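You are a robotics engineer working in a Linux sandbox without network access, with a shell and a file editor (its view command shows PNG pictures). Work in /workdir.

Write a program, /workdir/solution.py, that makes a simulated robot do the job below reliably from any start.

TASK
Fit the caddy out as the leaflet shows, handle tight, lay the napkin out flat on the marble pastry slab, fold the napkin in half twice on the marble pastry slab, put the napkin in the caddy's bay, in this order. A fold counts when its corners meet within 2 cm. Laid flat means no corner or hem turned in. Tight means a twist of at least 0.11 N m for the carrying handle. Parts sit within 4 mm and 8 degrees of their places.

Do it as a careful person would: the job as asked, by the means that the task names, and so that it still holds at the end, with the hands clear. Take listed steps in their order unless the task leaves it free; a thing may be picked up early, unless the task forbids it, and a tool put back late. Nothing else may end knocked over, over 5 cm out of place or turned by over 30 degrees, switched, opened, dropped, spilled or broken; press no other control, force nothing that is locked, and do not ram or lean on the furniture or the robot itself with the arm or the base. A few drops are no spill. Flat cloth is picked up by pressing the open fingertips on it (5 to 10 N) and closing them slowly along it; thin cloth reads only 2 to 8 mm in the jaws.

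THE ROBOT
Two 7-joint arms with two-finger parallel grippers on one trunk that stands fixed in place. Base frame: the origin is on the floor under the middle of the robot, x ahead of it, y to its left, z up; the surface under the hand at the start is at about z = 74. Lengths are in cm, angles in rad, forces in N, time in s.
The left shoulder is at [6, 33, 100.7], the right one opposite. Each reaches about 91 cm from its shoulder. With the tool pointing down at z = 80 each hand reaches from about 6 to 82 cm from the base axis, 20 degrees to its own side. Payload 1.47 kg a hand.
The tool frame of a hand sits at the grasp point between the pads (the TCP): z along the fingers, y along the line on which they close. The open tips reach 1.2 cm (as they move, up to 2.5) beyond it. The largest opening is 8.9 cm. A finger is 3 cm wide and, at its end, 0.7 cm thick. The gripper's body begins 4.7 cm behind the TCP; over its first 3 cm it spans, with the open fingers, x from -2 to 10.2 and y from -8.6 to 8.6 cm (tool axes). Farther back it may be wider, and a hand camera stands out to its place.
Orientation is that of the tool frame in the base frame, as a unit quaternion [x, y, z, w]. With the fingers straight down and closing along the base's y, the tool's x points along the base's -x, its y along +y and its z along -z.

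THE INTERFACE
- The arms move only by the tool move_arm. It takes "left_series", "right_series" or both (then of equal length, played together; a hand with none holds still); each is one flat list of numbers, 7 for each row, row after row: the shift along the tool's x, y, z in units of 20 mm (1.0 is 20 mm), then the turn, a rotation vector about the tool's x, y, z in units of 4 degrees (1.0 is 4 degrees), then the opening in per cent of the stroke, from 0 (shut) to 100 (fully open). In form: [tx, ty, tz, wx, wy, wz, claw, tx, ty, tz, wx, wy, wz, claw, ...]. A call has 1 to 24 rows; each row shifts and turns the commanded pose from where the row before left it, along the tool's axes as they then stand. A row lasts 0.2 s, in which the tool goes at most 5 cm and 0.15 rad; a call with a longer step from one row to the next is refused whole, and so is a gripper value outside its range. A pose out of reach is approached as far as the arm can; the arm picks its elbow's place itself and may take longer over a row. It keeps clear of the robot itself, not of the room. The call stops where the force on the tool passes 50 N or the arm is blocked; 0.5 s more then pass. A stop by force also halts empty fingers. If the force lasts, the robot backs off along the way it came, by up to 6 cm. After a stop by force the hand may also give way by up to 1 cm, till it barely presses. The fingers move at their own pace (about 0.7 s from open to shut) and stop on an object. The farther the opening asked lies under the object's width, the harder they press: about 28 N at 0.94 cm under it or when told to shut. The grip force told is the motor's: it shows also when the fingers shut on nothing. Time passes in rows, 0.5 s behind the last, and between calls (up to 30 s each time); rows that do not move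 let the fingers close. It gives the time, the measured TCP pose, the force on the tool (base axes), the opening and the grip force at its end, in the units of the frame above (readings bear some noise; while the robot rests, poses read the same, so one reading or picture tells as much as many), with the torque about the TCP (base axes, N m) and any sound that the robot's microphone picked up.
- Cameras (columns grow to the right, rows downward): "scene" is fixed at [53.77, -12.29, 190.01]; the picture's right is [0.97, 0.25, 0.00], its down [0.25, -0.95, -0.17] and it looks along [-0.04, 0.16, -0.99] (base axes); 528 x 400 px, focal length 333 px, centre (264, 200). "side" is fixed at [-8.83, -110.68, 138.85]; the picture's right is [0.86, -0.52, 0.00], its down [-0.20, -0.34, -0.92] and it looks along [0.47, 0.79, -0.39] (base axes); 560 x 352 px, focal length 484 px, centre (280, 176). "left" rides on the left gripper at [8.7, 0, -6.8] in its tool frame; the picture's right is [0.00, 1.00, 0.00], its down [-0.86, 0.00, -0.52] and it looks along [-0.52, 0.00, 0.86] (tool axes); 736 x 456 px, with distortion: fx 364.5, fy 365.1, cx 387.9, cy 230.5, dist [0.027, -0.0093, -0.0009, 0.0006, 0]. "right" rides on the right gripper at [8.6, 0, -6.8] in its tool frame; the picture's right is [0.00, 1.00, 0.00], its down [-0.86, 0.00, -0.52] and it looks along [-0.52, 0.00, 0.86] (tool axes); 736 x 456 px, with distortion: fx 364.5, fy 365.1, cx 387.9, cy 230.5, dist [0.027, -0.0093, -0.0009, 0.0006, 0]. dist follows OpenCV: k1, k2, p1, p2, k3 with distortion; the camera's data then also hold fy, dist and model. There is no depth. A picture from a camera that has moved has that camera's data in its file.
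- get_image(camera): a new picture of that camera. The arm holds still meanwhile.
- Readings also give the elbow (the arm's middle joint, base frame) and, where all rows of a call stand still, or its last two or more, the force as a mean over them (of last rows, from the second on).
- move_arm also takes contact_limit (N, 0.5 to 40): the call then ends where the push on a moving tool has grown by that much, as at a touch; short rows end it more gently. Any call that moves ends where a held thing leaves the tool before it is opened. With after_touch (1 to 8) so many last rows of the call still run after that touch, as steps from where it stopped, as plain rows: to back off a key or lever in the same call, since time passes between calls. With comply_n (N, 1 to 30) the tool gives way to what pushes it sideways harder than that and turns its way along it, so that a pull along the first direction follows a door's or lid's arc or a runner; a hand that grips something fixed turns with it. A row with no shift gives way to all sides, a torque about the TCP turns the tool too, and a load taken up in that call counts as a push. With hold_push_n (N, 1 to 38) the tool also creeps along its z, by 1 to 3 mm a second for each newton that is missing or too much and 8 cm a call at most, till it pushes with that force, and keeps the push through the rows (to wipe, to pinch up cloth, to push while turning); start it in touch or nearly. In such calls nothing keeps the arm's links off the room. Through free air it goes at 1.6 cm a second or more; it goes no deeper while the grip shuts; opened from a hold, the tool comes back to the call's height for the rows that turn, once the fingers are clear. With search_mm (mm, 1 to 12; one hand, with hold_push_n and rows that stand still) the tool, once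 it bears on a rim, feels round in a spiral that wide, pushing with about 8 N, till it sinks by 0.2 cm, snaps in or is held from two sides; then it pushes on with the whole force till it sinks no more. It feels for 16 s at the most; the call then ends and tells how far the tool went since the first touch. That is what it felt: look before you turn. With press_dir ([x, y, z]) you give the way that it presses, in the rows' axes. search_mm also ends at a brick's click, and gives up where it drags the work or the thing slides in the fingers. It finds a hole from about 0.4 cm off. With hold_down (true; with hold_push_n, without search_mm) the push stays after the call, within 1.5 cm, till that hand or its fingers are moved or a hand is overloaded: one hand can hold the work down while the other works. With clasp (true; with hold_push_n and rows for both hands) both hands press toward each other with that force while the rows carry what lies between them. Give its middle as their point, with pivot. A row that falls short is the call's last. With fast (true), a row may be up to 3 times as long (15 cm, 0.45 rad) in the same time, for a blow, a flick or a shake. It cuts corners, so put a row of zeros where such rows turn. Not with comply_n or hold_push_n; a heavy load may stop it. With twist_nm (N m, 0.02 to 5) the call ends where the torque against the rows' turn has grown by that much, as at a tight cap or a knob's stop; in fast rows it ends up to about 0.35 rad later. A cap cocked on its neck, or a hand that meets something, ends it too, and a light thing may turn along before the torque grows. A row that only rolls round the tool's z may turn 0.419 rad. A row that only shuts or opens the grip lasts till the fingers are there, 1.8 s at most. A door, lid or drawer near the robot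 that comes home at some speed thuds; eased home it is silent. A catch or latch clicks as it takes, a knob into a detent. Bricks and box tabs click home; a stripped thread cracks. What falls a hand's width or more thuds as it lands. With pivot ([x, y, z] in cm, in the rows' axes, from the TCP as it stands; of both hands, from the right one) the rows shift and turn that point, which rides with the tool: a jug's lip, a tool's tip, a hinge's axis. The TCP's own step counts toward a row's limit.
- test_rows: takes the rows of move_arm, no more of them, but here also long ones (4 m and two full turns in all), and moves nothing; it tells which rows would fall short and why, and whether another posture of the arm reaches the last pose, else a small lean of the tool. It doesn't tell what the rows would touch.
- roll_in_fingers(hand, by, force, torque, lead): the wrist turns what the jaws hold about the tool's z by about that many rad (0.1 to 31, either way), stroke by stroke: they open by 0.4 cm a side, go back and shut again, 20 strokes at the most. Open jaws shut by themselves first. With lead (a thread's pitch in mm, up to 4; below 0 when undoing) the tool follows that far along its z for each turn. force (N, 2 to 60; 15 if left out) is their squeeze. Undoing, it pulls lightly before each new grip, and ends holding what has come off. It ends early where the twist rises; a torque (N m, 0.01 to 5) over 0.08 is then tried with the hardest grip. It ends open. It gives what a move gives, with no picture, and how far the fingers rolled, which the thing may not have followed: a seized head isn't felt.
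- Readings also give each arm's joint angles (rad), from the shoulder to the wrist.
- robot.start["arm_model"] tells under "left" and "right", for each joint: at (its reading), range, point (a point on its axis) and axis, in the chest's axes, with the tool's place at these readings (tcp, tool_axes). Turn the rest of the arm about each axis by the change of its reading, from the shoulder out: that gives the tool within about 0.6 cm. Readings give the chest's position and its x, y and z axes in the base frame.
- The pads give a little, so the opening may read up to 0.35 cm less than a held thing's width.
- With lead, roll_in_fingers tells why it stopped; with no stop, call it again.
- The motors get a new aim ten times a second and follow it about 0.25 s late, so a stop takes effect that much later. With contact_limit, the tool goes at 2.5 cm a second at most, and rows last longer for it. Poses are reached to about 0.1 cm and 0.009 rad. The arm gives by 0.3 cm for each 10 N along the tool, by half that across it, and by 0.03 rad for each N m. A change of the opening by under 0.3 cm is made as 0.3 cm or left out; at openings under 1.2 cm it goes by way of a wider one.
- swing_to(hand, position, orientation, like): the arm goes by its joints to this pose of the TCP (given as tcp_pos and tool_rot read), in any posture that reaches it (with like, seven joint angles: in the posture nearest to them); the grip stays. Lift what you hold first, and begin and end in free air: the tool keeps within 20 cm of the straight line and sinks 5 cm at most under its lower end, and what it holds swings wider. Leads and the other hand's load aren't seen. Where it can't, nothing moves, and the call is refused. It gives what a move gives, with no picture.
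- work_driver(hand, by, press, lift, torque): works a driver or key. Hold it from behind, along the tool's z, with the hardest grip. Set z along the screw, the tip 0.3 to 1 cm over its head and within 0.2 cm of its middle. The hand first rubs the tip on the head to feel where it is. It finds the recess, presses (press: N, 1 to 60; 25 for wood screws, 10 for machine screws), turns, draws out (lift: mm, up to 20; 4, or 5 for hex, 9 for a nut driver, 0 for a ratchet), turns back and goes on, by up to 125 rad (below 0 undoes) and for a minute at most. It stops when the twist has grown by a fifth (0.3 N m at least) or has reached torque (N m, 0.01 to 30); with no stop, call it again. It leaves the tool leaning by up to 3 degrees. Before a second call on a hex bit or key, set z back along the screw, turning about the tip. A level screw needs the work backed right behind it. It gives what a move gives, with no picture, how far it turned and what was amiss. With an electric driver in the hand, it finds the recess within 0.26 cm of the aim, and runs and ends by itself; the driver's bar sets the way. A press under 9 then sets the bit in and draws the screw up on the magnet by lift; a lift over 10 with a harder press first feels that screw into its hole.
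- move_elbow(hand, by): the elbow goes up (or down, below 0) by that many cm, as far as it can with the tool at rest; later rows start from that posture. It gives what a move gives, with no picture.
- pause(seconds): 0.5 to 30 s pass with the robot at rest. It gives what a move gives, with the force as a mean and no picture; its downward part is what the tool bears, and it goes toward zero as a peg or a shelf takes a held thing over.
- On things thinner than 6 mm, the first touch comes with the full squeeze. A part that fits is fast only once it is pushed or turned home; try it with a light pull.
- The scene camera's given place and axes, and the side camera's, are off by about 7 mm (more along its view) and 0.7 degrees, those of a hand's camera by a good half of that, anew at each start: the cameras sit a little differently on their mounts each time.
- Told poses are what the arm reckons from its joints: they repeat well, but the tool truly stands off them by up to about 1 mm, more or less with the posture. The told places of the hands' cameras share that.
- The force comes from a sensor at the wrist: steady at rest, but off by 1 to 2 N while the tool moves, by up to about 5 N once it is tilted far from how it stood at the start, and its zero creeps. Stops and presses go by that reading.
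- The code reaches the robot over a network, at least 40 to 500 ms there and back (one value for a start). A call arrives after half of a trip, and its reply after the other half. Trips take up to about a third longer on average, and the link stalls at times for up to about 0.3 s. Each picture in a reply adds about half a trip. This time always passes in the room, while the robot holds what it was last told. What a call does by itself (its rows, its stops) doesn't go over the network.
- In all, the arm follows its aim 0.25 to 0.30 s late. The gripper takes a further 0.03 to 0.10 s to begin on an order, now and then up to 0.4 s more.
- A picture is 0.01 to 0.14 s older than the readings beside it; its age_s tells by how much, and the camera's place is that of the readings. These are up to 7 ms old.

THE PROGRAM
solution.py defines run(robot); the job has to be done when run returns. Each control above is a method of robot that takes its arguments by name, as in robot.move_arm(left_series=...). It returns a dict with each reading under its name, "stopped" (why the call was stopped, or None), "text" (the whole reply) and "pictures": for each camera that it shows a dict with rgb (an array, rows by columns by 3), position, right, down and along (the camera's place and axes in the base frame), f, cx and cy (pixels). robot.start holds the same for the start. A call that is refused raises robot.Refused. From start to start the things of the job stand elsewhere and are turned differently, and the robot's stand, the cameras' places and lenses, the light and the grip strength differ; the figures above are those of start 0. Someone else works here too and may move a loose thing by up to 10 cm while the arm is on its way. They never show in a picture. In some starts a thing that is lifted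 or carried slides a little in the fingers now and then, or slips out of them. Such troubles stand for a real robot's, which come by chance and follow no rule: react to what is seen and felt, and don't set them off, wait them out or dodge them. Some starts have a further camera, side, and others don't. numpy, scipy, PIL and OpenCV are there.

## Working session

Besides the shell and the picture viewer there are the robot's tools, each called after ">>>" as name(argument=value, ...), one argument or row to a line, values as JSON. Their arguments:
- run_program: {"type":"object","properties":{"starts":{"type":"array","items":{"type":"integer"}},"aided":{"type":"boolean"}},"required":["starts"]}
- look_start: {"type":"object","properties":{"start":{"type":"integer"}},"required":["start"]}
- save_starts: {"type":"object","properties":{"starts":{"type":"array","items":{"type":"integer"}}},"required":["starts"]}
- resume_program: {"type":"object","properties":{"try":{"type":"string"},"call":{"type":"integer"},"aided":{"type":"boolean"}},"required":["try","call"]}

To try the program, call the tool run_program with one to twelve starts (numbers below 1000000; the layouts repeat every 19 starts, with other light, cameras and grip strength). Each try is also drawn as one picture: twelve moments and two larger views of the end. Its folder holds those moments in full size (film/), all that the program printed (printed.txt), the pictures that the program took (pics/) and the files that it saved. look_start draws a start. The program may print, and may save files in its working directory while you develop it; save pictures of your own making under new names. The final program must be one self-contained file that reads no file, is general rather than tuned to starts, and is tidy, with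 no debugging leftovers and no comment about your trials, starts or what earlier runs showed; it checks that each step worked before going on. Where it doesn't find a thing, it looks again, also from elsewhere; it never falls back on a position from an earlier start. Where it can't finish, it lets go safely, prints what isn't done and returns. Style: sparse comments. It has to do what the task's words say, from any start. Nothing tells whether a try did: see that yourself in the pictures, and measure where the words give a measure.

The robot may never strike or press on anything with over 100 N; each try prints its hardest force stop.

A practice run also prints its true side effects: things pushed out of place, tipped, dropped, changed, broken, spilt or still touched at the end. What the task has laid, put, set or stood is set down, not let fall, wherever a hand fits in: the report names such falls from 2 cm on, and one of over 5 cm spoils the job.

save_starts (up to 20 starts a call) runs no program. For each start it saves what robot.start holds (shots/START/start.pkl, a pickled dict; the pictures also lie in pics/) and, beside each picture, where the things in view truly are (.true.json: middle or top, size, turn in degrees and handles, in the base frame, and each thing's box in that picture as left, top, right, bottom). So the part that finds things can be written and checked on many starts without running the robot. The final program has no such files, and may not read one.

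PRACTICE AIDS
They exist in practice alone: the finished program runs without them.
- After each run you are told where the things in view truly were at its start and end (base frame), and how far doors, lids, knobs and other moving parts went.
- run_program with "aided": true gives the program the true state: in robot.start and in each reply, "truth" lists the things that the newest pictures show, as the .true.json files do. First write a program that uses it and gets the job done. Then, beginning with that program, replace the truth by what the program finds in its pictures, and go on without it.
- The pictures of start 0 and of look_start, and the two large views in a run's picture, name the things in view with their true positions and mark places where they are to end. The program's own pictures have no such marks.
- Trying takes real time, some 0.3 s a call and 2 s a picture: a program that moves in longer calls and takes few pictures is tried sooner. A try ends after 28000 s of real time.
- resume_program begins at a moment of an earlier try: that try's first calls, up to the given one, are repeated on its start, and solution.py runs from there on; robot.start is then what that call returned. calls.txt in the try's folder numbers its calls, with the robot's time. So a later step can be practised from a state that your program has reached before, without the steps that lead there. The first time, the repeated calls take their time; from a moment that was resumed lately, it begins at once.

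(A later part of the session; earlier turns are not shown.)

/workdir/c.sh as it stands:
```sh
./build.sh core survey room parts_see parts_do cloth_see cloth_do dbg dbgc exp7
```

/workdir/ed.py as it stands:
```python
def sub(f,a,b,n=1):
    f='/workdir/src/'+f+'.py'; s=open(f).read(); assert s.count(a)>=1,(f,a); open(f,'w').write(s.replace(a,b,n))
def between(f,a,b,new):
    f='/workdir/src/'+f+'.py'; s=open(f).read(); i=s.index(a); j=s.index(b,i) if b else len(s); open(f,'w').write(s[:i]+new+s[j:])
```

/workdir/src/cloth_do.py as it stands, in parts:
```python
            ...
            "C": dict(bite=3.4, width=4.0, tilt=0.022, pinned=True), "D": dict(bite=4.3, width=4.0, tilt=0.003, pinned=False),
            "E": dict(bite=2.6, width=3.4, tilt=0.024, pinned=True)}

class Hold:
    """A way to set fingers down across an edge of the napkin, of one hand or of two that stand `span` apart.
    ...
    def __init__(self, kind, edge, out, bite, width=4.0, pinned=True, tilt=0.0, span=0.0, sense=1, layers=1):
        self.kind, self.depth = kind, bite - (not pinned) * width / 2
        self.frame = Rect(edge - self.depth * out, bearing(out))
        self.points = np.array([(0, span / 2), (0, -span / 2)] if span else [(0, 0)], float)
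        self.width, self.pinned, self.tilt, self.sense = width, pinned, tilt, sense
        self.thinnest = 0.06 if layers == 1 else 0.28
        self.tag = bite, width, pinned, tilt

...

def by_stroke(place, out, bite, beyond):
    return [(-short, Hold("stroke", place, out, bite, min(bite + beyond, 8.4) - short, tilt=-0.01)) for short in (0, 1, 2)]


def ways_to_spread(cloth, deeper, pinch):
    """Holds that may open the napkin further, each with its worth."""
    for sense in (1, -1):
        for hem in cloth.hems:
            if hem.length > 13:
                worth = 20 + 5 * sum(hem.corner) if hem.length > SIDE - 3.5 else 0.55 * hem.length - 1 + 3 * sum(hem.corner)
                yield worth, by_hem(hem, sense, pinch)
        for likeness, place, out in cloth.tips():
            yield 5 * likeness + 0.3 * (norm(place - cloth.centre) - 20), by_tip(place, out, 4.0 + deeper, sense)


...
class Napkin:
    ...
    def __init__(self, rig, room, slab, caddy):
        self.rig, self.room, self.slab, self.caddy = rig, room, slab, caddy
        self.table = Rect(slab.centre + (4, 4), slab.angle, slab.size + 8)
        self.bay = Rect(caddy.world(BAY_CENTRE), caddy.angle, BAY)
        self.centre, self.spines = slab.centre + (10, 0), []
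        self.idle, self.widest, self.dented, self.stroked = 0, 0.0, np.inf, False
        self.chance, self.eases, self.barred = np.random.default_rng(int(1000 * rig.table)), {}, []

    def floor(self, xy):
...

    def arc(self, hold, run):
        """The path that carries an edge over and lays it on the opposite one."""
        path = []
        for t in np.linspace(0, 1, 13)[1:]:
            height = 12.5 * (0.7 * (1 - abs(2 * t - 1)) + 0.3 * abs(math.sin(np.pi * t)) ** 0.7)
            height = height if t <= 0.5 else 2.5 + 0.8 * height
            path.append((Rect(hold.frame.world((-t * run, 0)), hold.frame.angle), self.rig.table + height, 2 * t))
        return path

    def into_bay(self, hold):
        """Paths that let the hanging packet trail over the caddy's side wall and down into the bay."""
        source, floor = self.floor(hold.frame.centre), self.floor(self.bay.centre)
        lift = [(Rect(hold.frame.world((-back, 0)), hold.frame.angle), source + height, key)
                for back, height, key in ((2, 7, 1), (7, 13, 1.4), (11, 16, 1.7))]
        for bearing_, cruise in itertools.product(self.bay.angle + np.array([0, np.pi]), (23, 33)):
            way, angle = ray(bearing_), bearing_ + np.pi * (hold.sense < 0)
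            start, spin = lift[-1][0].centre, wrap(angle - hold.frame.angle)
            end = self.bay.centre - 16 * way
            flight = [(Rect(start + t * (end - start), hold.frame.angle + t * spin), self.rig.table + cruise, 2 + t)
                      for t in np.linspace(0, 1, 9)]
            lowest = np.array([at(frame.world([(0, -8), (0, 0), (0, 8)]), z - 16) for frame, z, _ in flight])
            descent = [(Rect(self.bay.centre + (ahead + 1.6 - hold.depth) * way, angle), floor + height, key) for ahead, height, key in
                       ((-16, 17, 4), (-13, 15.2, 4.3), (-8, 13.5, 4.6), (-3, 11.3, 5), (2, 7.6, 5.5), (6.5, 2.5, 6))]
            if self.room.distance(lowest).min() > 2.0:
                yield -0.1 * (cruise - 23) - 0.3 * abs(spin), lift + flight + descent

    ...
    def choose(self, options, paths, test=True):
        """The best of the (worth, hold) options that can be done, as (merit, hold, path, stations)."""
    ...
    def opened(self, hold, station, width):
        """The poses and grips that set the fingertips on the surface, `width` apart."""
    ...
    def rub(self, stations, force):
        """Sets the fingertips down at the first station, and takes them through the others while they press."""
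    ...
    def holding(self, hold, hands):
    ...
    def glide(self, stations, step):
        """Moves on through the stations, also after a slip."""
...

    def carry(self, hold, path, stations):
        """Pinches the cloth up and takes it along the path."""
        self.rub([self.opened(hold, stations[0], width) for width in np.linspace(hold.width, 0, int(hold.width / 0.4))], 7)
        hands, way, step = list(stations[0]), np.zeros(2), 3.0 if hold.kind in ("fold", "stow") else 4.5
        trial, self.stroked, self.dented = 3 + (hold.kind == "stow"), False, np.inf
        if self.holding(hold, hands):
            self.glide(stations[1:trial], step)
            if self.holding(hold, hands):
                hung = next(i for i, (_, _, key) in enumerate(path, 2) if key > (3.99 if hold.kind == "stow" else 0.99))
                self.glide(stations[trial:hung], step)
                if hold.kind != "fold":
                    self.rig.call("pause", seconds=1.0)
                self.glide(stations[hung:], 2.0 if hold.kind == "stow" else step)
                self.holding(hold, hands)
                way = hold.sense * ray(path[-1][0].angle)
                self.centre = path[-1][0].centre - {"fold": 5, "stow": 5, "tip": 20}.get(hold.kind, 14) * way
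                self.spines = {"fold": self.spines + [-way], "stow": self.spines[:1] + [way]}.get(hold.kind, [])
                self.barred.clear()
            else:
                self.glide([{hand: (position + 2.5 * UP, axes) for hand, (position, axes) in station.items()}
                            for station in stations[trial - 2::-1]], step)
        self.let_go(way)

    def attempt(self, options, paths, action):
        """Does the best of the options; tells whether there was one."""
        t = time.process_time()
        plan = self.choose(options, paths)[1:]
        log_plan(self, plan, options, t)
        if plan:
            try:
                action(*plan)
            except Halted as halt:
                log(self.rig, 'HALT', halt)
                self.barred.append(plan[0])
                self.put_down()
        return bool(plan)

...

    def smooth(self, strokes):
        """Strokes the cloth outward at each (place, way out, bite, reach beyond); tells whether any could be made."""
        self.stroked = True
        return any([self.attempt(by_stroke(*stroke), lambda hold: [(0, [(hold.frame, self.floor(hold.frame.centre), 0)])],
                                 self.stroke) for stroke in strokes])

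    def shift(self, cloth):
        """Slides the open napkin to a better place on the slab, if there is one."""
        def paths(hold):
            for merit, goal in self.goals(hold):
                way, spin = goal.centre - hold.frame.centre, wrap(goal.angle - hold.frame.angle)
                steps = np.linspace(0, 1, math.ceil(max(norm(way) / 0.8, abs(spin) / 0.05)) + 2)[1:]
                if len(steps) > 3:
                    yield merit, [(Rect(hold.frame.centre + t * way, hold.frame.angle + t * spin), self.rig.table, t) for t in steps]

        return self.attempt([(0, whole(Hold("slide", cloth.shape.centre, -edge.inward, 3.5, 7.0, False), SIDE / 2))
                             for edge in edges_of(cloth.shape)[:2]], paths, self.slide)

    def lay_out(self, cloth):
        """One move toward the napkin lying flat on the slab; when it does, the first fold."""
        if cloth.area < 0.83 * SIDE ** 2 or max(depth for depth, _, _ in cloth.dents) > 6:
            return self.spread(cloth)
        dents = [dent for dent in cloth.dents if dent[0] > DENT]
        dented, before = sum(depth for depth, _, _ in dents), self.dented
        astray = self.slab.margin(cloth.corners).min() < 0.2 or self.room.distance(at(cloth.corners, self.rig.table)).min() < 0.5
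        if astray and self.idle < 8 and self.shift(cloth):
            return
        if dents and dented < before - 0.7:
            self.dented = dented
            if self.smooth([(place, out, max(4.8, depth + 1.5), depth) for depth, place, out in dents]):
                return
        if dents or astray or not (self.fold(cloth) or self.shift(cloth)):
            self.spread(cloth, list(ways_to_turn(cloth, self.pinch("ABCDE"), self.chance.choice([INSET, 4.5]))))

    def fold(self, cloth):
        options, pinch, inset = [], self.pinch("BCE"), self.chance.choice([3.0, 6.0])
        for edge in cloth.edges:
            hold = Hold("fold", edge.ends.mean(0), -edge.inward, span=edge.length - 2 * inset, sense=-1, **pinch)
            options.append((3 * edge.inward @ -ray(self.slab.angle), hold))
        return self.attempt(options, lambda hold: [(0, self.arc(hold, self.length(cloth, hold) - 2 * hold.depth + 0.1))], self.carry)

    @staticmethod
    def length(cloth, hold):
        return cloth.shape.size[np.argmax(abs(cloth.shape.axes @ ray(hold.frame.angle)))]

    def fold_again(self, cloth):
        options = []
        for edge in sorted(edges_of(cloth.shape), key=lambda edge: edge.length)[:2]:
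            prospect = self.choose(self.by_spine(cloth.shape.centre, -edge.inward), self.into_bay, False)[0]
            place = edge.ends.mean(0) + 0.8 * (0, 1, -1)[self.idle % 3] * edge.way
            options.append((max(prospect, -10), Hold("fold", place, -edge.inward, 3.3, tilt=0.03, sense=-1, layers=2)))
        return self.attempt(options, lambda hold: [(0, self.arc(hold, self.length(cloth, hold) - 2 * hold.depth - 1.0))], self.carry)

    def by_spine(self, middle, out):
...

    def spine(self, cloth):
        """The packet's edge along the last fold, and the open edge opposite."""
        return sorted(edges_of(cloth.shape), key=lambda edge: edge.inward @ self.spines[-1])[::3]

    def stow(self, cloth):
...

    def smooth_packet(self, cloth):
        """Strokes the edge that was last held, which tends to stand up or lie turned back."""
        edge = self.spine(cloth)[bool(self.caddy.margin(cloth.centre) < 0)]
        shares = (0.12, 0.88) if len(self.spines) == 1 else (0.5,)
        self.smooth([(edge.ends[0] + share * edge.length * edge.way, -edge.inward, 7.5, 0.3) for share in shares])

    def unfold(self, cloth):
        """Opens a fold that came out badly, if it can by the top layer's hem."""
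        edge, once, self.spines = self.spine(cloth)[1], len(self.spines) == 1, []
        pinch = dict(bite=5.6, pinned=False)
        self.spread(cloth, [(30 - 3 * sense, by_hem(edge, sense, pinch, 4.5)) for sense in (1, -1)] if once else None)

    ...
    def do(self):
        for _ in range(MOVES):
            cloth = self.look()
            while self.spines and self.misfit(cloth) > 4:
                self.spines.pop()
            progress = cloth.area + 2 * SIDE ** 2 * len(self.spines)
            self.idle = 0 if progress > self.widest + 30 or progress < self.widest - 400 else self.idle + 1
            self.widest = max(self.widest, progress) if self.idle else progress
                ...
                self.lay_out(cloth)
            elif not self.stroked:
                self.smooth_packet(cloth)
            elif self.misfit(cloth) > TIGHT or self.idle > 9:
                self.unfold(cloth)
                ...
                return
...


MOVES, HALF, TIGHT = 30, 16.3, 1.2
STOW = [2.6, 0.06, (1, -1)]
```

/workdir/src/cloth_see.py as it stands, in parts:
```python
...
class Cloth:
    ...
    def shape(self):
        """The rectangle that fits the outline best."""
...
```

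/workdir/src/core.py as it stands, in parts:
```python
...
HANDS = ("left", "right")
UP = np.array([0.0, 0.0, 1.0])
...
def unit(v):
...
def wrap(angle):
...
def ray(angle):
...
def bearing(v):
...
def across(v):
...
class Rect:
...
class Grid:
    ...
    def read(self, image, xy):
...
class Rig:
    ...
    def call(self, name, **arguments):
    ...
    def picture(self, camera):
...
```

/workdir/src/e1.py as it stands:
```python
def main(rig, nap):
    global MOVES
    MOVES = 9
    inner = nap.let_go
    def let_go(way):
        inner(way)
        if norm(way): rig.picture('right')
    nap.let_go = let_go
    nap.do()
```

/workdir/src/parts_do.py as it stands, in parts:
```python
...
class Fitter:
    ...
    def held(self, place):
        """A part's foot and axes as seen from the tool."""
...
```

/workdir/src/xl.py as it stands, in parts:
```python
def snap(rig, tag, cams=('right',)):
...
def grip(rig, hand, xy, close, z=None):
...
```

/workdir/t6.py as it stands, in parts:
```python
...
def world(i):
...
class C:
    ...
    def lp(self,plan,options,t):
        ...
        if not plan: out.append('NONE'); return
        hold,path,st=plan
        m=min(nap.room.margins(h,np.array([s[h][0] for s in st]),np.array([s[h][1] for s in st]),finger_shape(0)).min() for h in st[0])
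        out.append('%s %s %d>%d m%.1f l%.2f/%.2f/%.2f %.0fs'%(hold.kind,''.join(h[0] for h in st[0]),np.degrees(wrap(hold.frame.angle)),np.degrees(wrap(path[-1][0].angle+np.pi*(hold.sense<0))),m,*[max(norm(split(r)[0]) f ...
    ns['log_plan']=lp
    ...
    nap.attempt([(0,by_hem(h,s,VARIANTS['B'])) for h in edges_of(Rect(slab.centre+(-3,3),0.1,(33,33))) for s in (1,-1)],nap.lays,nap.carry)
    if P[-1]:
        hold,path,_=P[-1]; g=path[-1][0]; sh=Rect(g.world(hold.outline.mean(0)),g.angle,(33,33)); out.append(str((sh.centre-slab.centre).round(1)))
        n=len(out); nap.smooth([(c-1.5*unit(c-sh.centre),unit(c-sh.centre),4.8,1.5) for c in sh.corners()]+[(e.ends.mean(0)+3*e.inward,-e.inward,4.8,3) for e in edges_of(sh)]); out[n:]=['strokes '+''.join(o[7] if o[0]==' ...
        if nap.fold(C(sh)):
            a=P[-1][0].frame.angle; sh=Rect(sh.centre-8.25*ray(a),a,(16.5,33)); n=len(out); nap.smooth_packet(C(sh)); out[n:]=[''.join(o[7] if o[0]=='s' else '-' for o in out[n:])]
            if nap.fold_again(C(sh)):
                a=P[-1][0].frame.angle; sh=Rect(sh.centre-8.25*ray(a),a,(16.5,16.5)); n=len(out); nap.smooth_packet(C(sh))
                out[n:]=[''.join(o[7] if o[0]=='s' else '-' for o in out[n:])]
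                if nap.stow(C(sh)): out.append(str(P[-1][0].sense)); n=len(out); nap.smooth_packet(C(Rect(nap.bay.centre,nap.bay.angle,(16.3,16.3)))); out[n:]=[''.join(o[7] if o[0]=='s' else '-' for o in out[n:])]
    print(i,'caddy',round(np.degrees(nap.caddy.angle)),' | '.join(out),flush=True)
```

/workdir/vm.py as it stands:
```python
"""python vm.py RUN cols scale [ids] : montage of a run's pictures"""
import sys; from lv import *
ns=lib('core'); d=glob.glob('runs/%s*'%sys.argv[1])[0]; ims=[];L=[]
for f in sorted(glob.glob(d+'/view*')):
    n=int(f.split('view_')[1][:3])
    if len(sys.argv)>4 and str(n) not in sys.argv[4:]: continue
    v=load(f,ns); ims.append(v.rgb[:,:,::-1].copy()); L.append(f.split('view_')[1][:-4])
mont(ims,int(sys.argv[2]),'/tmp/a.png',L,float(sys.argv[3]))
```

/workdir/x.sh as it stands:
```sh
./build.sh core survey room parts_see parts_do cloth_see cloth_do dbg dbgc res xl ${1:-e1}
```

```bash
cd /workdir; cut -c1-400 runs/055_start57/log.txt; python vm.py 055 4 0.6
```

```text
[494/6] LOOK 1 open 0.98 top 75.4 gaps [32.0, 32.6, 32.6, 33.0, 45.2, 46.9] z [0.1, 0.1, 0.1, 1.2] area 0.99 size [32.95, 32.56] edges [32.99, 32.33, 32.92, 32.73] dents [0.8, 0.6, 0.6, 0.7, 0.4, 0.2, 0.1, 0.6, 0.4, 0.3, 0.4, 0.6] cut 0 hems [[33, 2.0], [33, 1.5], [33, 2.0], [29, 1.0], [33, 1.5]]
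[494/6] STAGE 0 0 []
[494/7] LAY fold [60.45, -20.08] 0 20.99 sense -1 ['left', 'right'] to [-14.31, -0.69] -180 lean [0.01, 0.01] [0.0, 0.0] best [3, 'fold'] tag [3.7, 3.4, True, 0.0] cpu 0.08 tests [1]
[510/31] widths [0.2, 0.12]
[512/39] widths [0.2, 0.12]
[516/53] widths [0.2, 0.12]
[530/82] LOOK 3 open 0.51 top 76.6 gaps [1.8, 3.6, 29.9, 29.9, 33.3, 33.4] z [1.0, 0.1, 0.1, 1.3] local [[1.0, -15.8], [-0.6, -15.8], [-0.4, 17.5], [-0.0, 14.1]] area 0.5 size [16.36, 33.29] edges [16.72, 33.98, 15.94, 32.65] dents [0.1, 0.1, 0.4, 0.5, 16.5, 16.8, 0.2, 0.1, 0.2, 0.0, 16.8, 16.5] cut 0 hems [[13, 1.0], [31, 2.0], [17, 2.0], [16, 2.0], [34, 2.0]]
[530/82] STAGE 1 0 0.98
[530/82] LAY stroke [38.38, -6.75] -179 0.0 sense 1 ['right'] to [-11.12, 12.75] -179 lean [0.02] [0.02] best [0, 'stroke'] tag [7.5, 7.8, True, -0.01] cpu 0.02 tests [1]
[544/122] LAY stroke [38.81, -32.04] -179 0.0 sense 1 ['right'] to [-10.69, -12.54] -179 lean [0.02] [0.02] best [0, 'stroke'] tag [7.5, 7.8, True, -0.01] cpu 0.02 tests [1]
[562/164] LOOK 4 open 0.51 top 75.5 gaps [1.4, 2.5, 30.7, 31.2, 33.1, 33.5] z [0.5, 0.1, 0.1, 0.6] local [[1.1, -16.3], [-0.2, -15.8], [-0.3, 17.3], [-0.6, 14.9]] area 0.5 size [16.17, 33.35] edges [16.2, 33.88, 16.18, 32.83] dents [0.2, 0.1, 0.4, 0.5, 16.8, 16.8, 0.2, 0.1, 0.1, 0.1, 16.8, 16.8] cut 0 hems [[18, 1.0], [17, 2.0], [34, 2.0], [16, 1.0]]
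[562/164] STAGE 1 1 0.88
[562/165] LAY fold [40.32, -32.8] -89 0.0 sense -1 ['right'] to [-9.75, 12.45] 91 lean [0.03] [0.0] best [5, 'fold'] tag [3.3, 4.0, True, 0.03] cpu 0.02 tests [1]
[572/188] widths [0.24]
[580/207] LOOK 5 open 0.48 top 76.0 gaps [2.4, 3.5, 30.6, 32.0, 32.9, 34.3] z [0.3, 0.1, 0.1, 0.6] local [[2.5, -16.8], [-0.8, -15.6], [-0.8, 17.3], [-0.9, 15.0]] area 0.49 size [16.38, 32.38] edges [16.54, 32.26, 16.28, 32.46] dents [0.3, 0.6, 0.7, 1.6, 16.5, 16.6, 0.2, 0.7, 0.6, 0.1, 16.6, 16.5] cut 0 hems [[30, 1.0], [16, 1.0]]
[580/207] STAGE 1 2 1.26
[580/208] LAY stroke [38.72, -7.59] -180 0.0 sense 1 ['right'] to [-10.78, 11.91] -180 lean [0.02] [0.02] best [0, 'stroke'] tag [7.5, 7.8, True, -0.01] cpu 0.02 tests [1]
[594/247] LAY stroke [38.72, -32.2] -180 0.0 sense 1 ['right'] to [-10.78, -12.7] -180 lean [0.02] [0.02] best [0, 'stroke'] tag [7.5, 7.8, True, -0.01] cpu 0.01 tests [1]
[611/303] LOOK 6 open 0.5 top 75.8 gaps [2.2, 2.6, 30.9, 32.2, 33.0, 34.3] z [0.3, 0.1, 0.1, 0.5] local [[1.8, -16.9], [-0.5, -15.7], [-0.5, 17.3], [-0.8, 15.2]] area 0.5 size [16.49, 32.9] edges [16.62, 32.62, 16.47, 33.13] dents [0.7, 0.3, 0.3, 1.1, 16.4, 16.5, 0.2, 0.2, 0.2, 0.1, 16.5, 16.4] cut 0 hems [[33, 1.5], [13, 0.5], [16, 2.0], [31, 1.0]]
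[611/303] STAGE 1 3 0.77
[611/304] LAY fold [39.35, -33.25] -90 0.0 sense -1 ['right'] to [-10.29, 11.55] 90 lean [0.03] [0.0] best [5, 'fold'] tag [3.3, 4.0, True, 0.03] cpu 0.02 tests [1]
[621/324] widths [0.24]
[629/342] LOOK 7 open 0.49 top 76.8 gaps [1.7, 2.3, 30.9, 31.1, 33.1, 33.3] z [0.1, 0.1, 0.1, 0.6] local [[1.7, -16.1], [-0.0, -16.0], [-0.7, 17.1], [-0.9, 14.9]] area 0.49 size [16.29, 32.32] edges [16.21, 32.08, 16.42, 32.45] dents [0.3, 0.7, 0.8, 1.5, 16.7, 16.6, 0.2, 0.8, 0.7, 0.2, 16.6, 16.7] cut 0 hems [[33, 1.0], [16, 2.0], [31, 1.0]]
[629/342] STAGE 1 4 1.19
[629/342] LAY stroke [38.9, -8.3] -179 0.0 sense 1 ['right'] to [-10.6, 11.2] -179 lean [0.02] [0.02] best [0, 'stroke'] tag [7.5, 7.8, True, -0.01] cpu 0.02 tests [1]
[643/366] LAY stroke [39.27, -32.87] -179 0.0 sense 1 ['right'] to [-10.23, -13.37] -179 lean [0.02] [0.02] best [0, 'stroke'] tag [7.5, 7.8, True, -0.01] cpu 0.01 tests [1]
[660/396] LOOK 8 open 0.5 top 76.1 gaps [2.1, 2.2, 31.0, 32.1, 33.1, 34.2] z [0.1, 0.1, 0.1, 0.5] local [[1.7, -16.8], [-0.2, -15.8], [-0.6, 17.3], [-0.9, 15.2]] area 0.5 size [16.43, 32.64] edges [16.52, 31.79, 16.48, 33.19] dents [0.6, 0.3, 0.8, 1.0, 16.5, 16.5, 0.1, 0.8, 0.2, 0.2, 16.5, 16.5] cut 0 hems [[33, 1.0], [16, 2.0], [11, 0.5], [31, 1.5]]
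[660/396] STAGE 1 5 1.21
[660/399] LAY hem [35.19, -20.78] -179 23.64 sense -1 ['right', 'left'] to [-4.5, 13.8] 90 lean [0.01, 0.0] [0.0, 0.1] best [31, 'hem'] tag [5.6, 4.0, False, 0.0] cpu 1.42 tests [1]
[684/468] widths [0.48, 0.6]
[686/477] widths [0.2, 0.2]
[694/510] widths [0.2, 0.2]
[707/530] LOOK 10 open 0.85 top 76.3 gaps [24.8, 25.7, 30.1, 33.5, 38.1, 42.8] z [2.3, 0.1, 0.1, 0.2] area 0.88 size [29.22, 32.44] edges [28.54, 31.74, 30.18, 33.1] dents [0.2, 0.5, 0.9, 0.1, 4.0, 3.3, 1.4, 0.9, 0.3, 0.6, 3.3, 4.0] cut 0 hems [[28, 1.0], [33, 2.0], [26, 1.0], [13, 1.0]]
[707/530] STAGE 0 0 []
[707/530] LAY stroke [52.01, -8.69] 88 0.0 sense 1 ['left'] to [2.51, 10.81] 88 lean [0.12] [0.12] best [0, 'stroke'] tag [5.52, 8.4, True, -0.01] cpu 0.02 tests [1]
[726/559] LAY stroke [37.46, -7.37] 88 0.0 sense 1 ['right'] to [-12.04, 12.13] 88 lean [0.36] [0.36] best [0, 'stroke'] tag [4.8, 8.06, True, -0.01] cpu 0.02 tests [1]
[751/602] LAY stroke [32.37, -7.11] 133 0.0 sense 1 ['left'] to [-17.13, 12.39] 133 lean [0.02] [0.02] best [0, 'stroke'] tag [4.8, 6.16, True, -0.01] cpu 0.02 tests [1]
[772/637] LAY stroke [36.63, -27.48] -89 0.0 sense 1 ['right'] to [-12.87, -7.98] -89 lean [0.01] [0.01] best [0, 'stroke'] tag [4.8, 8.06, True, -0.01] cpu 0.02 tests [1]
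[789/665] LAY stroke [51.85, -26.63] -89 0.0 sense 1 ['right'] to [2.35, -7.13] -89 lean [0.01] [0.01] best [0, 'stroke'] tag [5.52, 8.4, True, -0.01] cpu 0.01 tests [1]
[805/696] LOOK 11 open 0.97 top 75.1 gaps [32.3, 32.5, 33.2, 33.5, 46.2, 46.8] z [0.9, 0.1, 0.1, 0.3] area 0.99 size [32.91, 32.62] edges [32.59, 32.19, 33.28, 32.98] dents [0.5, 0.5, 0.6, 0.1, 0.7, 0.7, 0.2, 0.6, 0.4, 0.4, 0.5, 0.4] cut 0 hems [[33, 2.0], [33, 2.0], [33, 2.0], [33, 2.0]]
[805/696] STAGE 0 0 []
[805/699] LAY fold [57.68, -15.95] -2 20.59 sense -1 ['left', 'right'] to [-17.72, 4.49] 178 lean [0.03, 0.03] [0.0, 0.0] best [3, 'fold'] tag [3.4, 4.0, True, 0.02] cpu 0.08 tests [1]
[822/728] widths [0.16, 0.24]
[824/734] widths [0.16, 0.24]
[828/750] widths [0.16, 0.24]
Traceback (most recent call last):
  File "solution.py", line 2235, in run
    try: main(*begin(robot))
         ~~~~^^^^^^^^^^^^^^^
  File "solution.py", line 2318, in main
    nap.do()
    ~~~~~~^^
  File "solution.py", line 2136, in do
    raise Failed("the napkin is not " + ("laid flat and folded", "folded a second time", "in the bay")[len(self.spines)])
<run_path>.Failed: the napkin is not folded a second time
```

```bash
cd /workdir && python c13.py 055 5 57:1,3,4,5,6,7,8,10,11 2>&1 | tail -3; cat c13.py
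```

```text
# raw crops: c13.py RUN COLS start:k ...
from lv import *
ns=lib('core'); globals().update(ns)
run=sys.argv[1]; N=int(sys.argv[2]); ims=[];lab=[]; W=1800//N; H=float(os.environ.get('CROP',21))
for a in sys.argv[3:]:
    s,ks=a.split(':')
    for k in ks.split(','):
        v=load(glob.glob(f'runs/{run}_start{s}/view_{int(k):03d}_*.pkl')[0],ns); n=v.truth['napkin']; q=np.array(n['own_corners'])
        g=Grid(n['centre'],H,2*H/W,74.2); im=np.ascontiguousarray(v.sample(v.rgb,g.points))
        im=top(im)
        for i,p in enumerate(q):
            c=g.cell(p); c=(int(im.shape[1]-1-c[1]),int(im.shape[0]-1-c[0])); cv2.circle(im,c,2,(0,0,255),-1); cv2.putText(im,'%d:%.1f'%(i,p[2]-74),(c[0]-18,c[1]-6),0,0.45,(255,0,0),1)
        ims.append(im[:W,:W]); lab.append(f"{s}#{k} {n['lies_open']} top{n['top_z']-74:.1f}")
mont(ims,N,'/tmp/a.png',lab)
```

View /tmp/a.png

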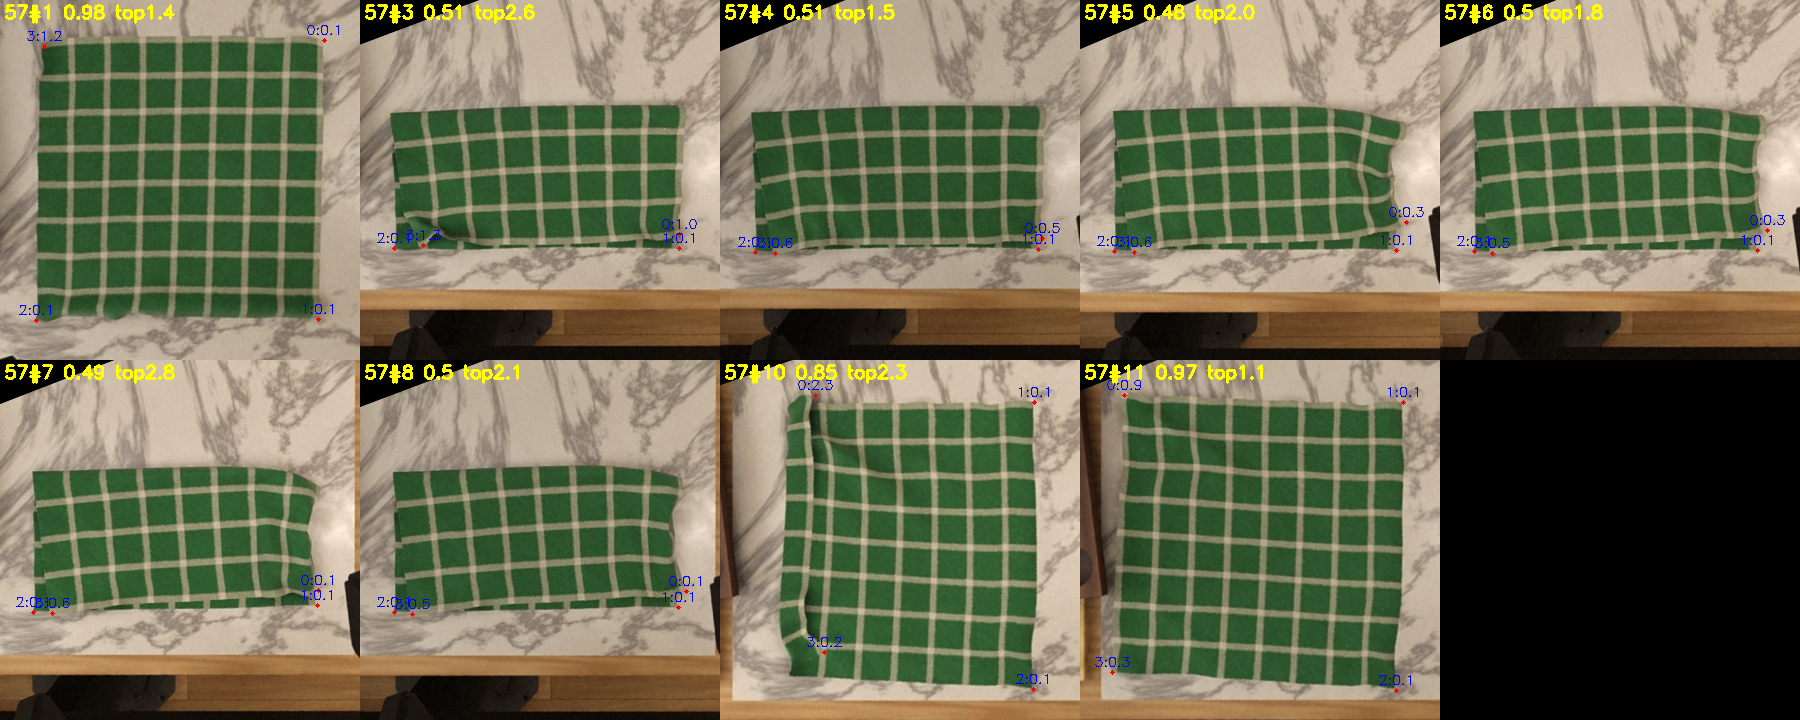

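```bash
cd /workdir
python - <<'E'
from ed import *
between('cloth_do','def by_stroke','def ways_to_spread','''def by_stroke(place, out, bite, beyond, span=0.0):
    return [(-short, Hold("stroke", place, out, bite, min(bite + beyond, 8.4) - short, tilt=-0.01, span=span))
            for short in (0, 1, 2)]


''')
between('cloth_do','    def arc(','    def into_bay','''    def arc(self, hold, cloth, short):
        """The path that carries an edge over and lays it on the opposite one."""
        edge = max(cloth.edges, key=lambda edge: edge.inward @ ray(hold.frame.angle))
        shift = edge.ends.mean(0) + (hold.depth + short) * edge.inward - hold.frame.centre
        path, spin = [], wrap(bearing(edge.inward) - hold.frame.angle)
        for t in np.linspace(0, 1, 13)[1:]:
            height = (14.5 - 0.7 * hold.depth) * (0.7 * (1 - abs(2 * t - 1)) + 0.3 * abs(math.sin(np.pi * t)) ** 0.7)
            height = height if t <= 0.5 else 2.5 + 0.8 * height
            path.append((Rect(hold.frame.centre + t * shift, hold.frame.angle + t * spin), self.rig.table + height, 2 * t))
        return [(0, path)]

''')
between('cloth_do','    def carry(','    def attempt','''    def carry(self, hold, path, stations):
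        """Pinches the cloth up and takes it along the path."""
        self.rub([self.opened(hold, stations[0], width) for width in np.linspace(hold.width, 0, int(hold.width / 0.4))], 7)
        hands, step, self.dented = list(stations[0]), 3.0 if hold.kind in ("fold", "stow") else 4.5, np.inf
        trial = 3 + (hold.kind == "stow")
        if self.holding(hold, hands):
            self.glide(stations[1:trial], step)
            if self.holding(hold, hands):
                hung = next(i for i, (_, _, key) in enumerate(path, 2) if key > (3.99 if hold.kind == "stow" else 0.99))
                self.glide(stations[trial:hung], step)
                if hold.kind != "fold":
                    self.rig.call("pause", seconds=1.0)
                self.glide(stations[hung:], 2.0 if hold.kind == "stow" else step)
                self.holding(hold, hands)
                return self.finish(hold, path[-1][0])
            self.glide([{hand: (position + 2.5 * UP, axes) for hand, (position, axes) in station.items()}
                        for station in stations[trial - 2::-1]], step)
        self.let_go(np.zeros(2))
        if hold.kind in ("fold", "stow"):
            self.smooth(hold.frame.world((hold.depth, 0)), ray(hold.frame.angle), hold.depth + 1.5, 0.3, hold.span)

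    def finish(self, hold, frame):
        """Lets go at the end of a path, and strokes out the edge that was held."""
        way = hold.sense * ray(frame.angle)
        self.let_go(way)
        self.centre = frame.centre - {"fold": 5, "stow": 5, "tip": 20}.get(hold.kind, 14) * way
        self.spines = {"fold": self.spines + [-way], "stow": self.spines[:1] + [way]}.get(hold.kind, [])
        self.barred.clear()
        edge = frame.centre + (hold.depth + 1.0 * (hold.kind == "fold" and not hold.span)) * way
        if hold.kind == "stow" or hold.kind in ("hem", "fold") and hold.sense < 0:
            self.smooth(edge, way, 7.8, 0.3, hold.span)
        if hold.kind == "fold" and not hold.span:
            self.smooth(edge - HALF / 2 * self.spines[0], unit(way - self.spines[0]), 8.0, 0.0)

''')
sub('cloth_do','self.width, self.pinned, self.tilt, self.sense = width, pinned, tilt, sense','self.width, self.pinned, self.tilt, self.span, self.sense = width, pinned, tilt, span, sense')
sub('cloth_do','self.idle, self.widest, self.dented, self.stroked = 0, 0.0, np.inf, False','self.idle, self.widest, self.dented = 0, 0.0, np.inf')
between('cloth_do','    def smooth(','    def shift','''    def smooth(self, place, out, bite, beyond, span=0.0):
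        """Strokes the cloth out toward a place on its edge, or toward two; tells whether there was room for it."""
        def still(hold):
            return [(0, [(hold.frame, self.floor(hold.frame.centre), 0)])]

        return (self.attempt(by_stroke(place, out, bite, beyond, span), still, self.stroke)
                or bool(span) and any([self.smooth(place + side * span * across(out), out, bite, beyond) for side in (-0.5, 0.5)]))

''')
sub('cloth_do','if self.smooth([(place, out, max(4.8, depth + 1.5), depth) for depth, place, out in dents]):','if any([self.smooth(place, out, max(4.8, depth + 1.5), depth) for depth, place, out in dents]):')
between('cloth_do','    def fold(','    def spine(','''    def fold(self, cloth):
        pinch, inset = self.pinch("BCE"), self.chance.choice([1.9, 3.2])
        options = [(3 * edge.inward @ -ray(self.slab.angle),
                    Hold("fold", edge.ends.mean(0), -edge.inward, span=edge.length - 2 * inset, sense=-1, **pinch))
                   for edge in cloth.edges]
        return self.attempt(options, lambda hold: self.arc(hold, cloth, -0.3), self.carry)

    def fold_again(self, cloth):
        options, pinch = [], self.pinch(FOLD2)
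        for edge in sorted(cloth.edges, key=lambda edge: edge.length)[:2]:
            prospect = self.choose(self.by_spine(cloth.shape.centre, -edge.inward), self.into_bay, False)[0]
            options.append((max(prospect, -10), Hold("fold", edge.ends.mean(0), -edge.inward, sense=-1, layers=2, **pinch)))
        return self.attempt(options, lambda hold: self.arc(hold, cloth, 1.0), self.carry)

    def by_spine(self, middle, out):
        pinch = self.pinch(STOW)
        return [(self.chance.normal(), Hold("stow", middle, out, sense=sense, layers=4, **pinch)) for sense in (1, -1)]

''')
between('cloth_do','    def smooth_packet','    def unfold','')
sub('cloth_do','''            elif not self.stroked:
                self.smooth_packet(cloth)
''','')
sub('cloth_do','STOW = [2.6, 0.06, (1, -1)]','FOLD2, STOW = "G", "J"')
sub('cloth_do','''"E": dict(bite=2.6, width=3.4, tilt=0.024, pinned=True)}''','''"E": dict(bite=2.6, width=3.4, tilt=0.024, pinned=True),
            "F": dict(bite=3.6, width=4.4, tilt=0.04), "G": dict(bite=5.0, width=5.8, tilt=0.032), "H": dict(bite=4.3, width=5.1, tilt=0.036),
            "I": dict(bite=2.6, width=3.6, tilt=0.07), "J": dict(bite=3.6, width=4.6, tilt=0.065), "K": dict(bite=5.0, width=6.0, tilt=0.055)}''')
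s=open('t6.py').read()
import re
i=s.index("        n=len(out); nap.smooth("); j=s.index("    print(i,")
s=s[:i]+'''        if nap.fold(C(sh)):
            a=[p for p in P if p and p[0].kind=='fold'][-1][0].frame.angle; sh=Rect(sh.centre-8.25*ray(a),a,(16.5,33))
            if nap.fold_again(C(sh)):
                a=[p for p in P if p and p[0].kind=='fold'][-1][0].frame.angle; sh=Rect(sh.centre-8.25*ray(a),a,(16.5,16.5))
                nap.stow(C(sh))
'''+s[j:]
s=s.replace("hold,path,_=P[-1]; g","hold,path,_=[p for p in P if p and p[0].kind=='hem'][-1]; g").replace("    if P[-1]:","    if 1:").replace("        hold,path,st=plan\n","        hold,path,st=plan\n        if hold.kind=='stroke': out.append('s'+''.join(h[0] for h in st[0])); return\n")
open('t6.py','w').write(s)
E
./c.sh; python t6.py 0 3 15 2>&1 | cut -c1-330; sed -i 's/MOVES = 9/MOVES = 5/' src/e1.py; sed -i "s/if norm(way): rig.picture('right')/pass/" src/e1.py; python - <<'E'
open('/workdir/src/e1.py','w').write('''def main(rig, nap):
    global MOVES
    MOVES = 5
    inner = nap.let_go
    def let_go(way):
        hs = [h for h in HANDS if rig.grip[h] < 5]
        rig.picture(hs[-1]); inner(way); snap(rig, 'released', hs[-1:])
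    nap.let_go = let_go
    nap.do()
''')
E
./x.sh e1
```

```text
0 caddy -173 slide r -78>-89 m7.0 l0.00/0.00/0.00 0s | hem lr 5>0 m3.5 l0.01/0.00/0.00 2s | [1.5 1.5] | fold lr 0>-180 m3.6 l0.01/0.00/0.00 0s | srl | fold r -90>90 m3.3 l0.03/0.00/0.00 0s | sl | sl | stow l -90>6 m2.9 l0.07/0.00/0.00 0s | sl
3 caddy -173 slide r -78>-89 m7.0 l0.00/0.00/0.00 0s | hem rl -174>-180 m4.2 l0.00/0.33/0.00 1s | [-3.5  1.5] | fold rl -180>0 m4.1 l0.00/0.03/0.15 0s | slr | fold r -90>90 m6.0 l0.03/0.00/0.00 0s | sr | sr | stow r -90>6 m2.9 l0.06/0.00/0.00 0s | sr
15 caddy 94 slide r -78>-89 m7.0 l0.00/0.00/0.00 0s | hem rl -174>90 m2.6 l0.00/0.50/0.24 1s | slr | [-4.5  1.5] | fold lr 0>-180 m2.5 l0.36/0.00/0.00 0s | srl | fold r -90>90 m3.4 l0.03/0.00/0.00 0s | sl | sl | stow r -90>94 m6.6 l0.06/0.00/0.00 0s | sl
```

>>> resume_program(
  try="013_start57",
  call=178,
  aided=true,
)

```text
start 57: the program ran to its end; ended at 720 s after 118 calls; force stops 0; side effects: none; picture: runs/056_start57/film.png
truly, at the start (base frame, cm): table caddy middle [49.7, 17.4, 75.9], turned -173.0 degrees; salt shaker middle [47.1, 45.4, 78.3], turned 26.0 degrees; pepper shaker middle [29.7, 27.0, 78.3], turned -6.0 degrees; toothpick holder middle [54.3, 36.6, 78.1], turned -55.0 degrees; mustard pot middle [40.3, 42.1, 77.1], turned 21.0 degrees; mustard pot lid middle [48.0, 36.5, 76.3], turned -90.0 degrees; carrying handle middle [54.0, 42.7, 81.1], turned -90.0 degrees; napkin middle [59.7, -26.4, 75.8], its own corners [[60.0, -35.2, 74.1], [51.9, -27.5, 74.2], [65.6, -15.0, 74.1], [74.9, -27.7, 74.1]], 31% lying open; marble pastry slab top [49.5, -19.5, 74.0], turned 90.0 degrees; caddy's bay top [49.3, 20.3, 75.6], turned -173.0 degrees; small maple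 board middle [43.5, 25.5, 74.5], turned -90.0 degrees; handle block middle [54.0, 42.7, 75.8], turned -90.0 degrees; caddy leaflet middle [80.1, 14.1, 87.3], turned -89.0 degrees
truly, at the end (base frame, cm): table caddy middle [49.7, 17.4, 75.9], turned -173.0 degrees; salt shaker middle [47.1, 45.4, 78.3], turned 26.0 degrees; pepper shaker middle [29.7, 27.0, 78.3], turned -6.0 degrees; toothpick holder middle [54.3, 36.6, 78.1], turned -55.0 degrees; mustard pot middle [40.3, 42.1, 77.1], turned 21.0 degrees; mustard pot lid middle [48.0, 36.5, 76.3], turned -90.0 degrees; carrying handle middle [54.0, 42.7, 81.1], turned -90.0 degrees; napkin middle [35.3, -3.9, 75.3], its own corners [[27.2, -5.0, 75.4], [32.0, 3.6, 78.8], [50.1, -15.2, 74.8], [33.4, -19.9, 74.1]], 44% lying open; marble pastry slab top [49.5, -19.5, 74.0], turned 90.0 degrees; caddy's bay top [49.4, 20.3, 75.6], turned -173.0 degrees; small maple board middle [43.5, 25.5, 74.5], turned -90.0 degrees; handle block middle [54.0, 42.7, 75.8], turned -90.0 degrees
```

```bash
cd /workdir; cut -c1-330 runs/056_start57/log.txt | sed 's/ lean.*tag/ tag/; s/cpu.*//; s/area.*edges/edges/; s/dents.*//' | head -50; python vm.py 056 5 0.49
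```

```text
[494/6] LOOK 1 open 0.98 top 75.4 gaps [32.0, 32.6, 32.6, 33.0, 45.2, 46.9] z [0.1, 0.1, 0.1, 1.2] edges [32.99, 32.33, 32.92, 32.73] 
[494/6] STAGE 0 0 []
[494/7] LAY fold [60.45, -20.08] 0 26.59 sense -1 ['left', 'right'] to [-14.47, -0.04] 180 tag [3.7, 3.4, True, 0.0] 
[510/35] widths [0.2, 0.16]
[512/43] widths [0.2, 0.16]
[516/60] widths [0.2, 0.16]
[520/72] released 3 [2.2, 2.16] top 77.1 sides [4.4, 33.0, 5.5, 32.3] diag [32.8, 33.3] z [2.6, 0.1, 0.1, 1.1]
[520/73] LAY stroke [39.13, -19.57] 180 26.59 sense 1 ['right', 'left'] to [-10.37, -0.07] 180 tag [7.8, 8.1, True, -0.01] 
[554/135] LOOK 4 open 0.51 top 75.7 gaps [0.8, 2.3, 32.1, 32.2, 33.5, 33.6] z [0.7, 0.1, 0.1, 0.8] local [[-1.0, -15.7], [0.7, -17.1], [0.0, 16.5], [0.3, 16.4]] edges [33.81, 16.24, 31.97, 16.48] 
[554/135] STAGE 1 0 1.03
[554/136] LAY fold [38.01, -30.95] -96 0.0 sense -1 ['right'] to [-10.93, 10.46] 91 tag [5.0, 5.8, True, 0.03] 
[565/168] widths [0.28]
[569/188] released 6 [8.88, 2.2] top 76.2 sides [2.9, 33.1, 0.3, 32.8] diag [32.9, 33.0] z [0.1, 0.1, 0.1, 0.8]
[569/188] LAY stroke [38.16, -29.45] -96 0.0 sense 1 ['right'] to [-11.34, -9.95] -96 tag [6.5, 6.8, True, -0.01] 
[588/225] LOOK 8 open 0.5 top 76.1 gaps [0.8, 4.2, 32.9, 32.9, 33.0, 33.0] z [0.1, 0.1, 0.1, 0.8] local [[-1.6, -16.5], [2.6, -16.4], [-0.7, 16.5], [-0.3, 16.4]] edges [33.24, 16.24, 32.45, 16.3] 
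[588/225] STAGE 1 1 0.55
[588/227] LAY fold [37.85, -31.8] -92 0.0 sense -1 ['right'] to [-10.62, 9.53] 91 tag [5.0, 5.8, True, 0.03] 
[599/253] widths [1.12]
[601/259] widths [1.12]
[604/276] widths [1.12]
[609/291] released 10 [8.88, 2.24] top 78.1 sides [7.8, 16.3, 0.3, 8.8] diag [8.9, 16.1] z [0.4, 0.7, 0.1, 0.7]
[609/292] LAY stroke [38.92, -11.77] 91 0.0 sense 1 ['left'] to [-10.58, 7.73] 91 tag [7.8, 8.1, True, -0.01] 
[629/339] LAY stroke [36.31, -9.54] 135 0.0 sense 1 ['left'] to [-13.19, 9.96] 135 tag [8.0, 8.0, True, -0.01] 
[651/391] LOOK 11 open 0.27 top 77.8 gaps [0.4, 1.0, 1.4, 16.5, 16.7, 17.1] z [0.1, 1.1, 0.1, 0.1] local [[-4.5, -0.4], [12.1, 3.1], [-3.7, -1.5], [-3.9, -1.2]] edges [16.8, 15.47, 19.22, 16.77] 
[651/391] STAGE 2 0 2.92
[651/401] LAY tip [45.72, -5.54] 41 0.0 sense 1 ['right'] to [-19.1, 28.13] 105 tag [4.0, 4.0, False, 0.01] 
[669/435] widths [0.2]
[671/449] widths [0.16]
[681/486] widths [0.16]
[686/500] released 13 [8.88, 2.24] top 78.0 sides [6.1, 20.0, 6.3, 15.9] diag [14.1, 22.0] z [1.0, 0.2, -0.7, 0.1]
[690/505] LOOK 14 open 0.33 top 78.0 gaps [6.2, 6.3, 14.2, 16.0, 20.0, 22.0] z [1.0, 0.2, -0.7, 0.1] edges [12.51, 32.54, 13.64, 25.32] 
[690/505] STAGE 0 0 []
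[690/510] LAY tip [43.19, -17.67] -35 0.0 sense -1 ['right'] to [-19.1, 28.13] 105 tag [4.0, 4.0, False, 0.01] 
[705/534] widths [0.32]
[706/541] widths [0.28]
[715/574] widths [0.28]
[720/588] released 16 [8.88, 2.2] top 78.8 sides [9.8, 26.1, 17.3, 16.1] diag [25.1, 23.5] z [1.4, 4.8, 0.8, 0.1]
Traceback (most recent call last):
  File "solution.py", line 2241, in run
    try: main(*begin(robot))
         ~~~~^^^^^^^^^^^^^^^
  File "solution.py", line 2324, in main
    nap.do()
    ~~~~~~^^
  File "solution.py", line 2142, in do
    raise Failed("the napkin is not " + ("laid flat and folded", "folded a second time", "in the bay")[len(self.spines)])
<run_path>.Failed: the napkin is not laid flat and folded
```

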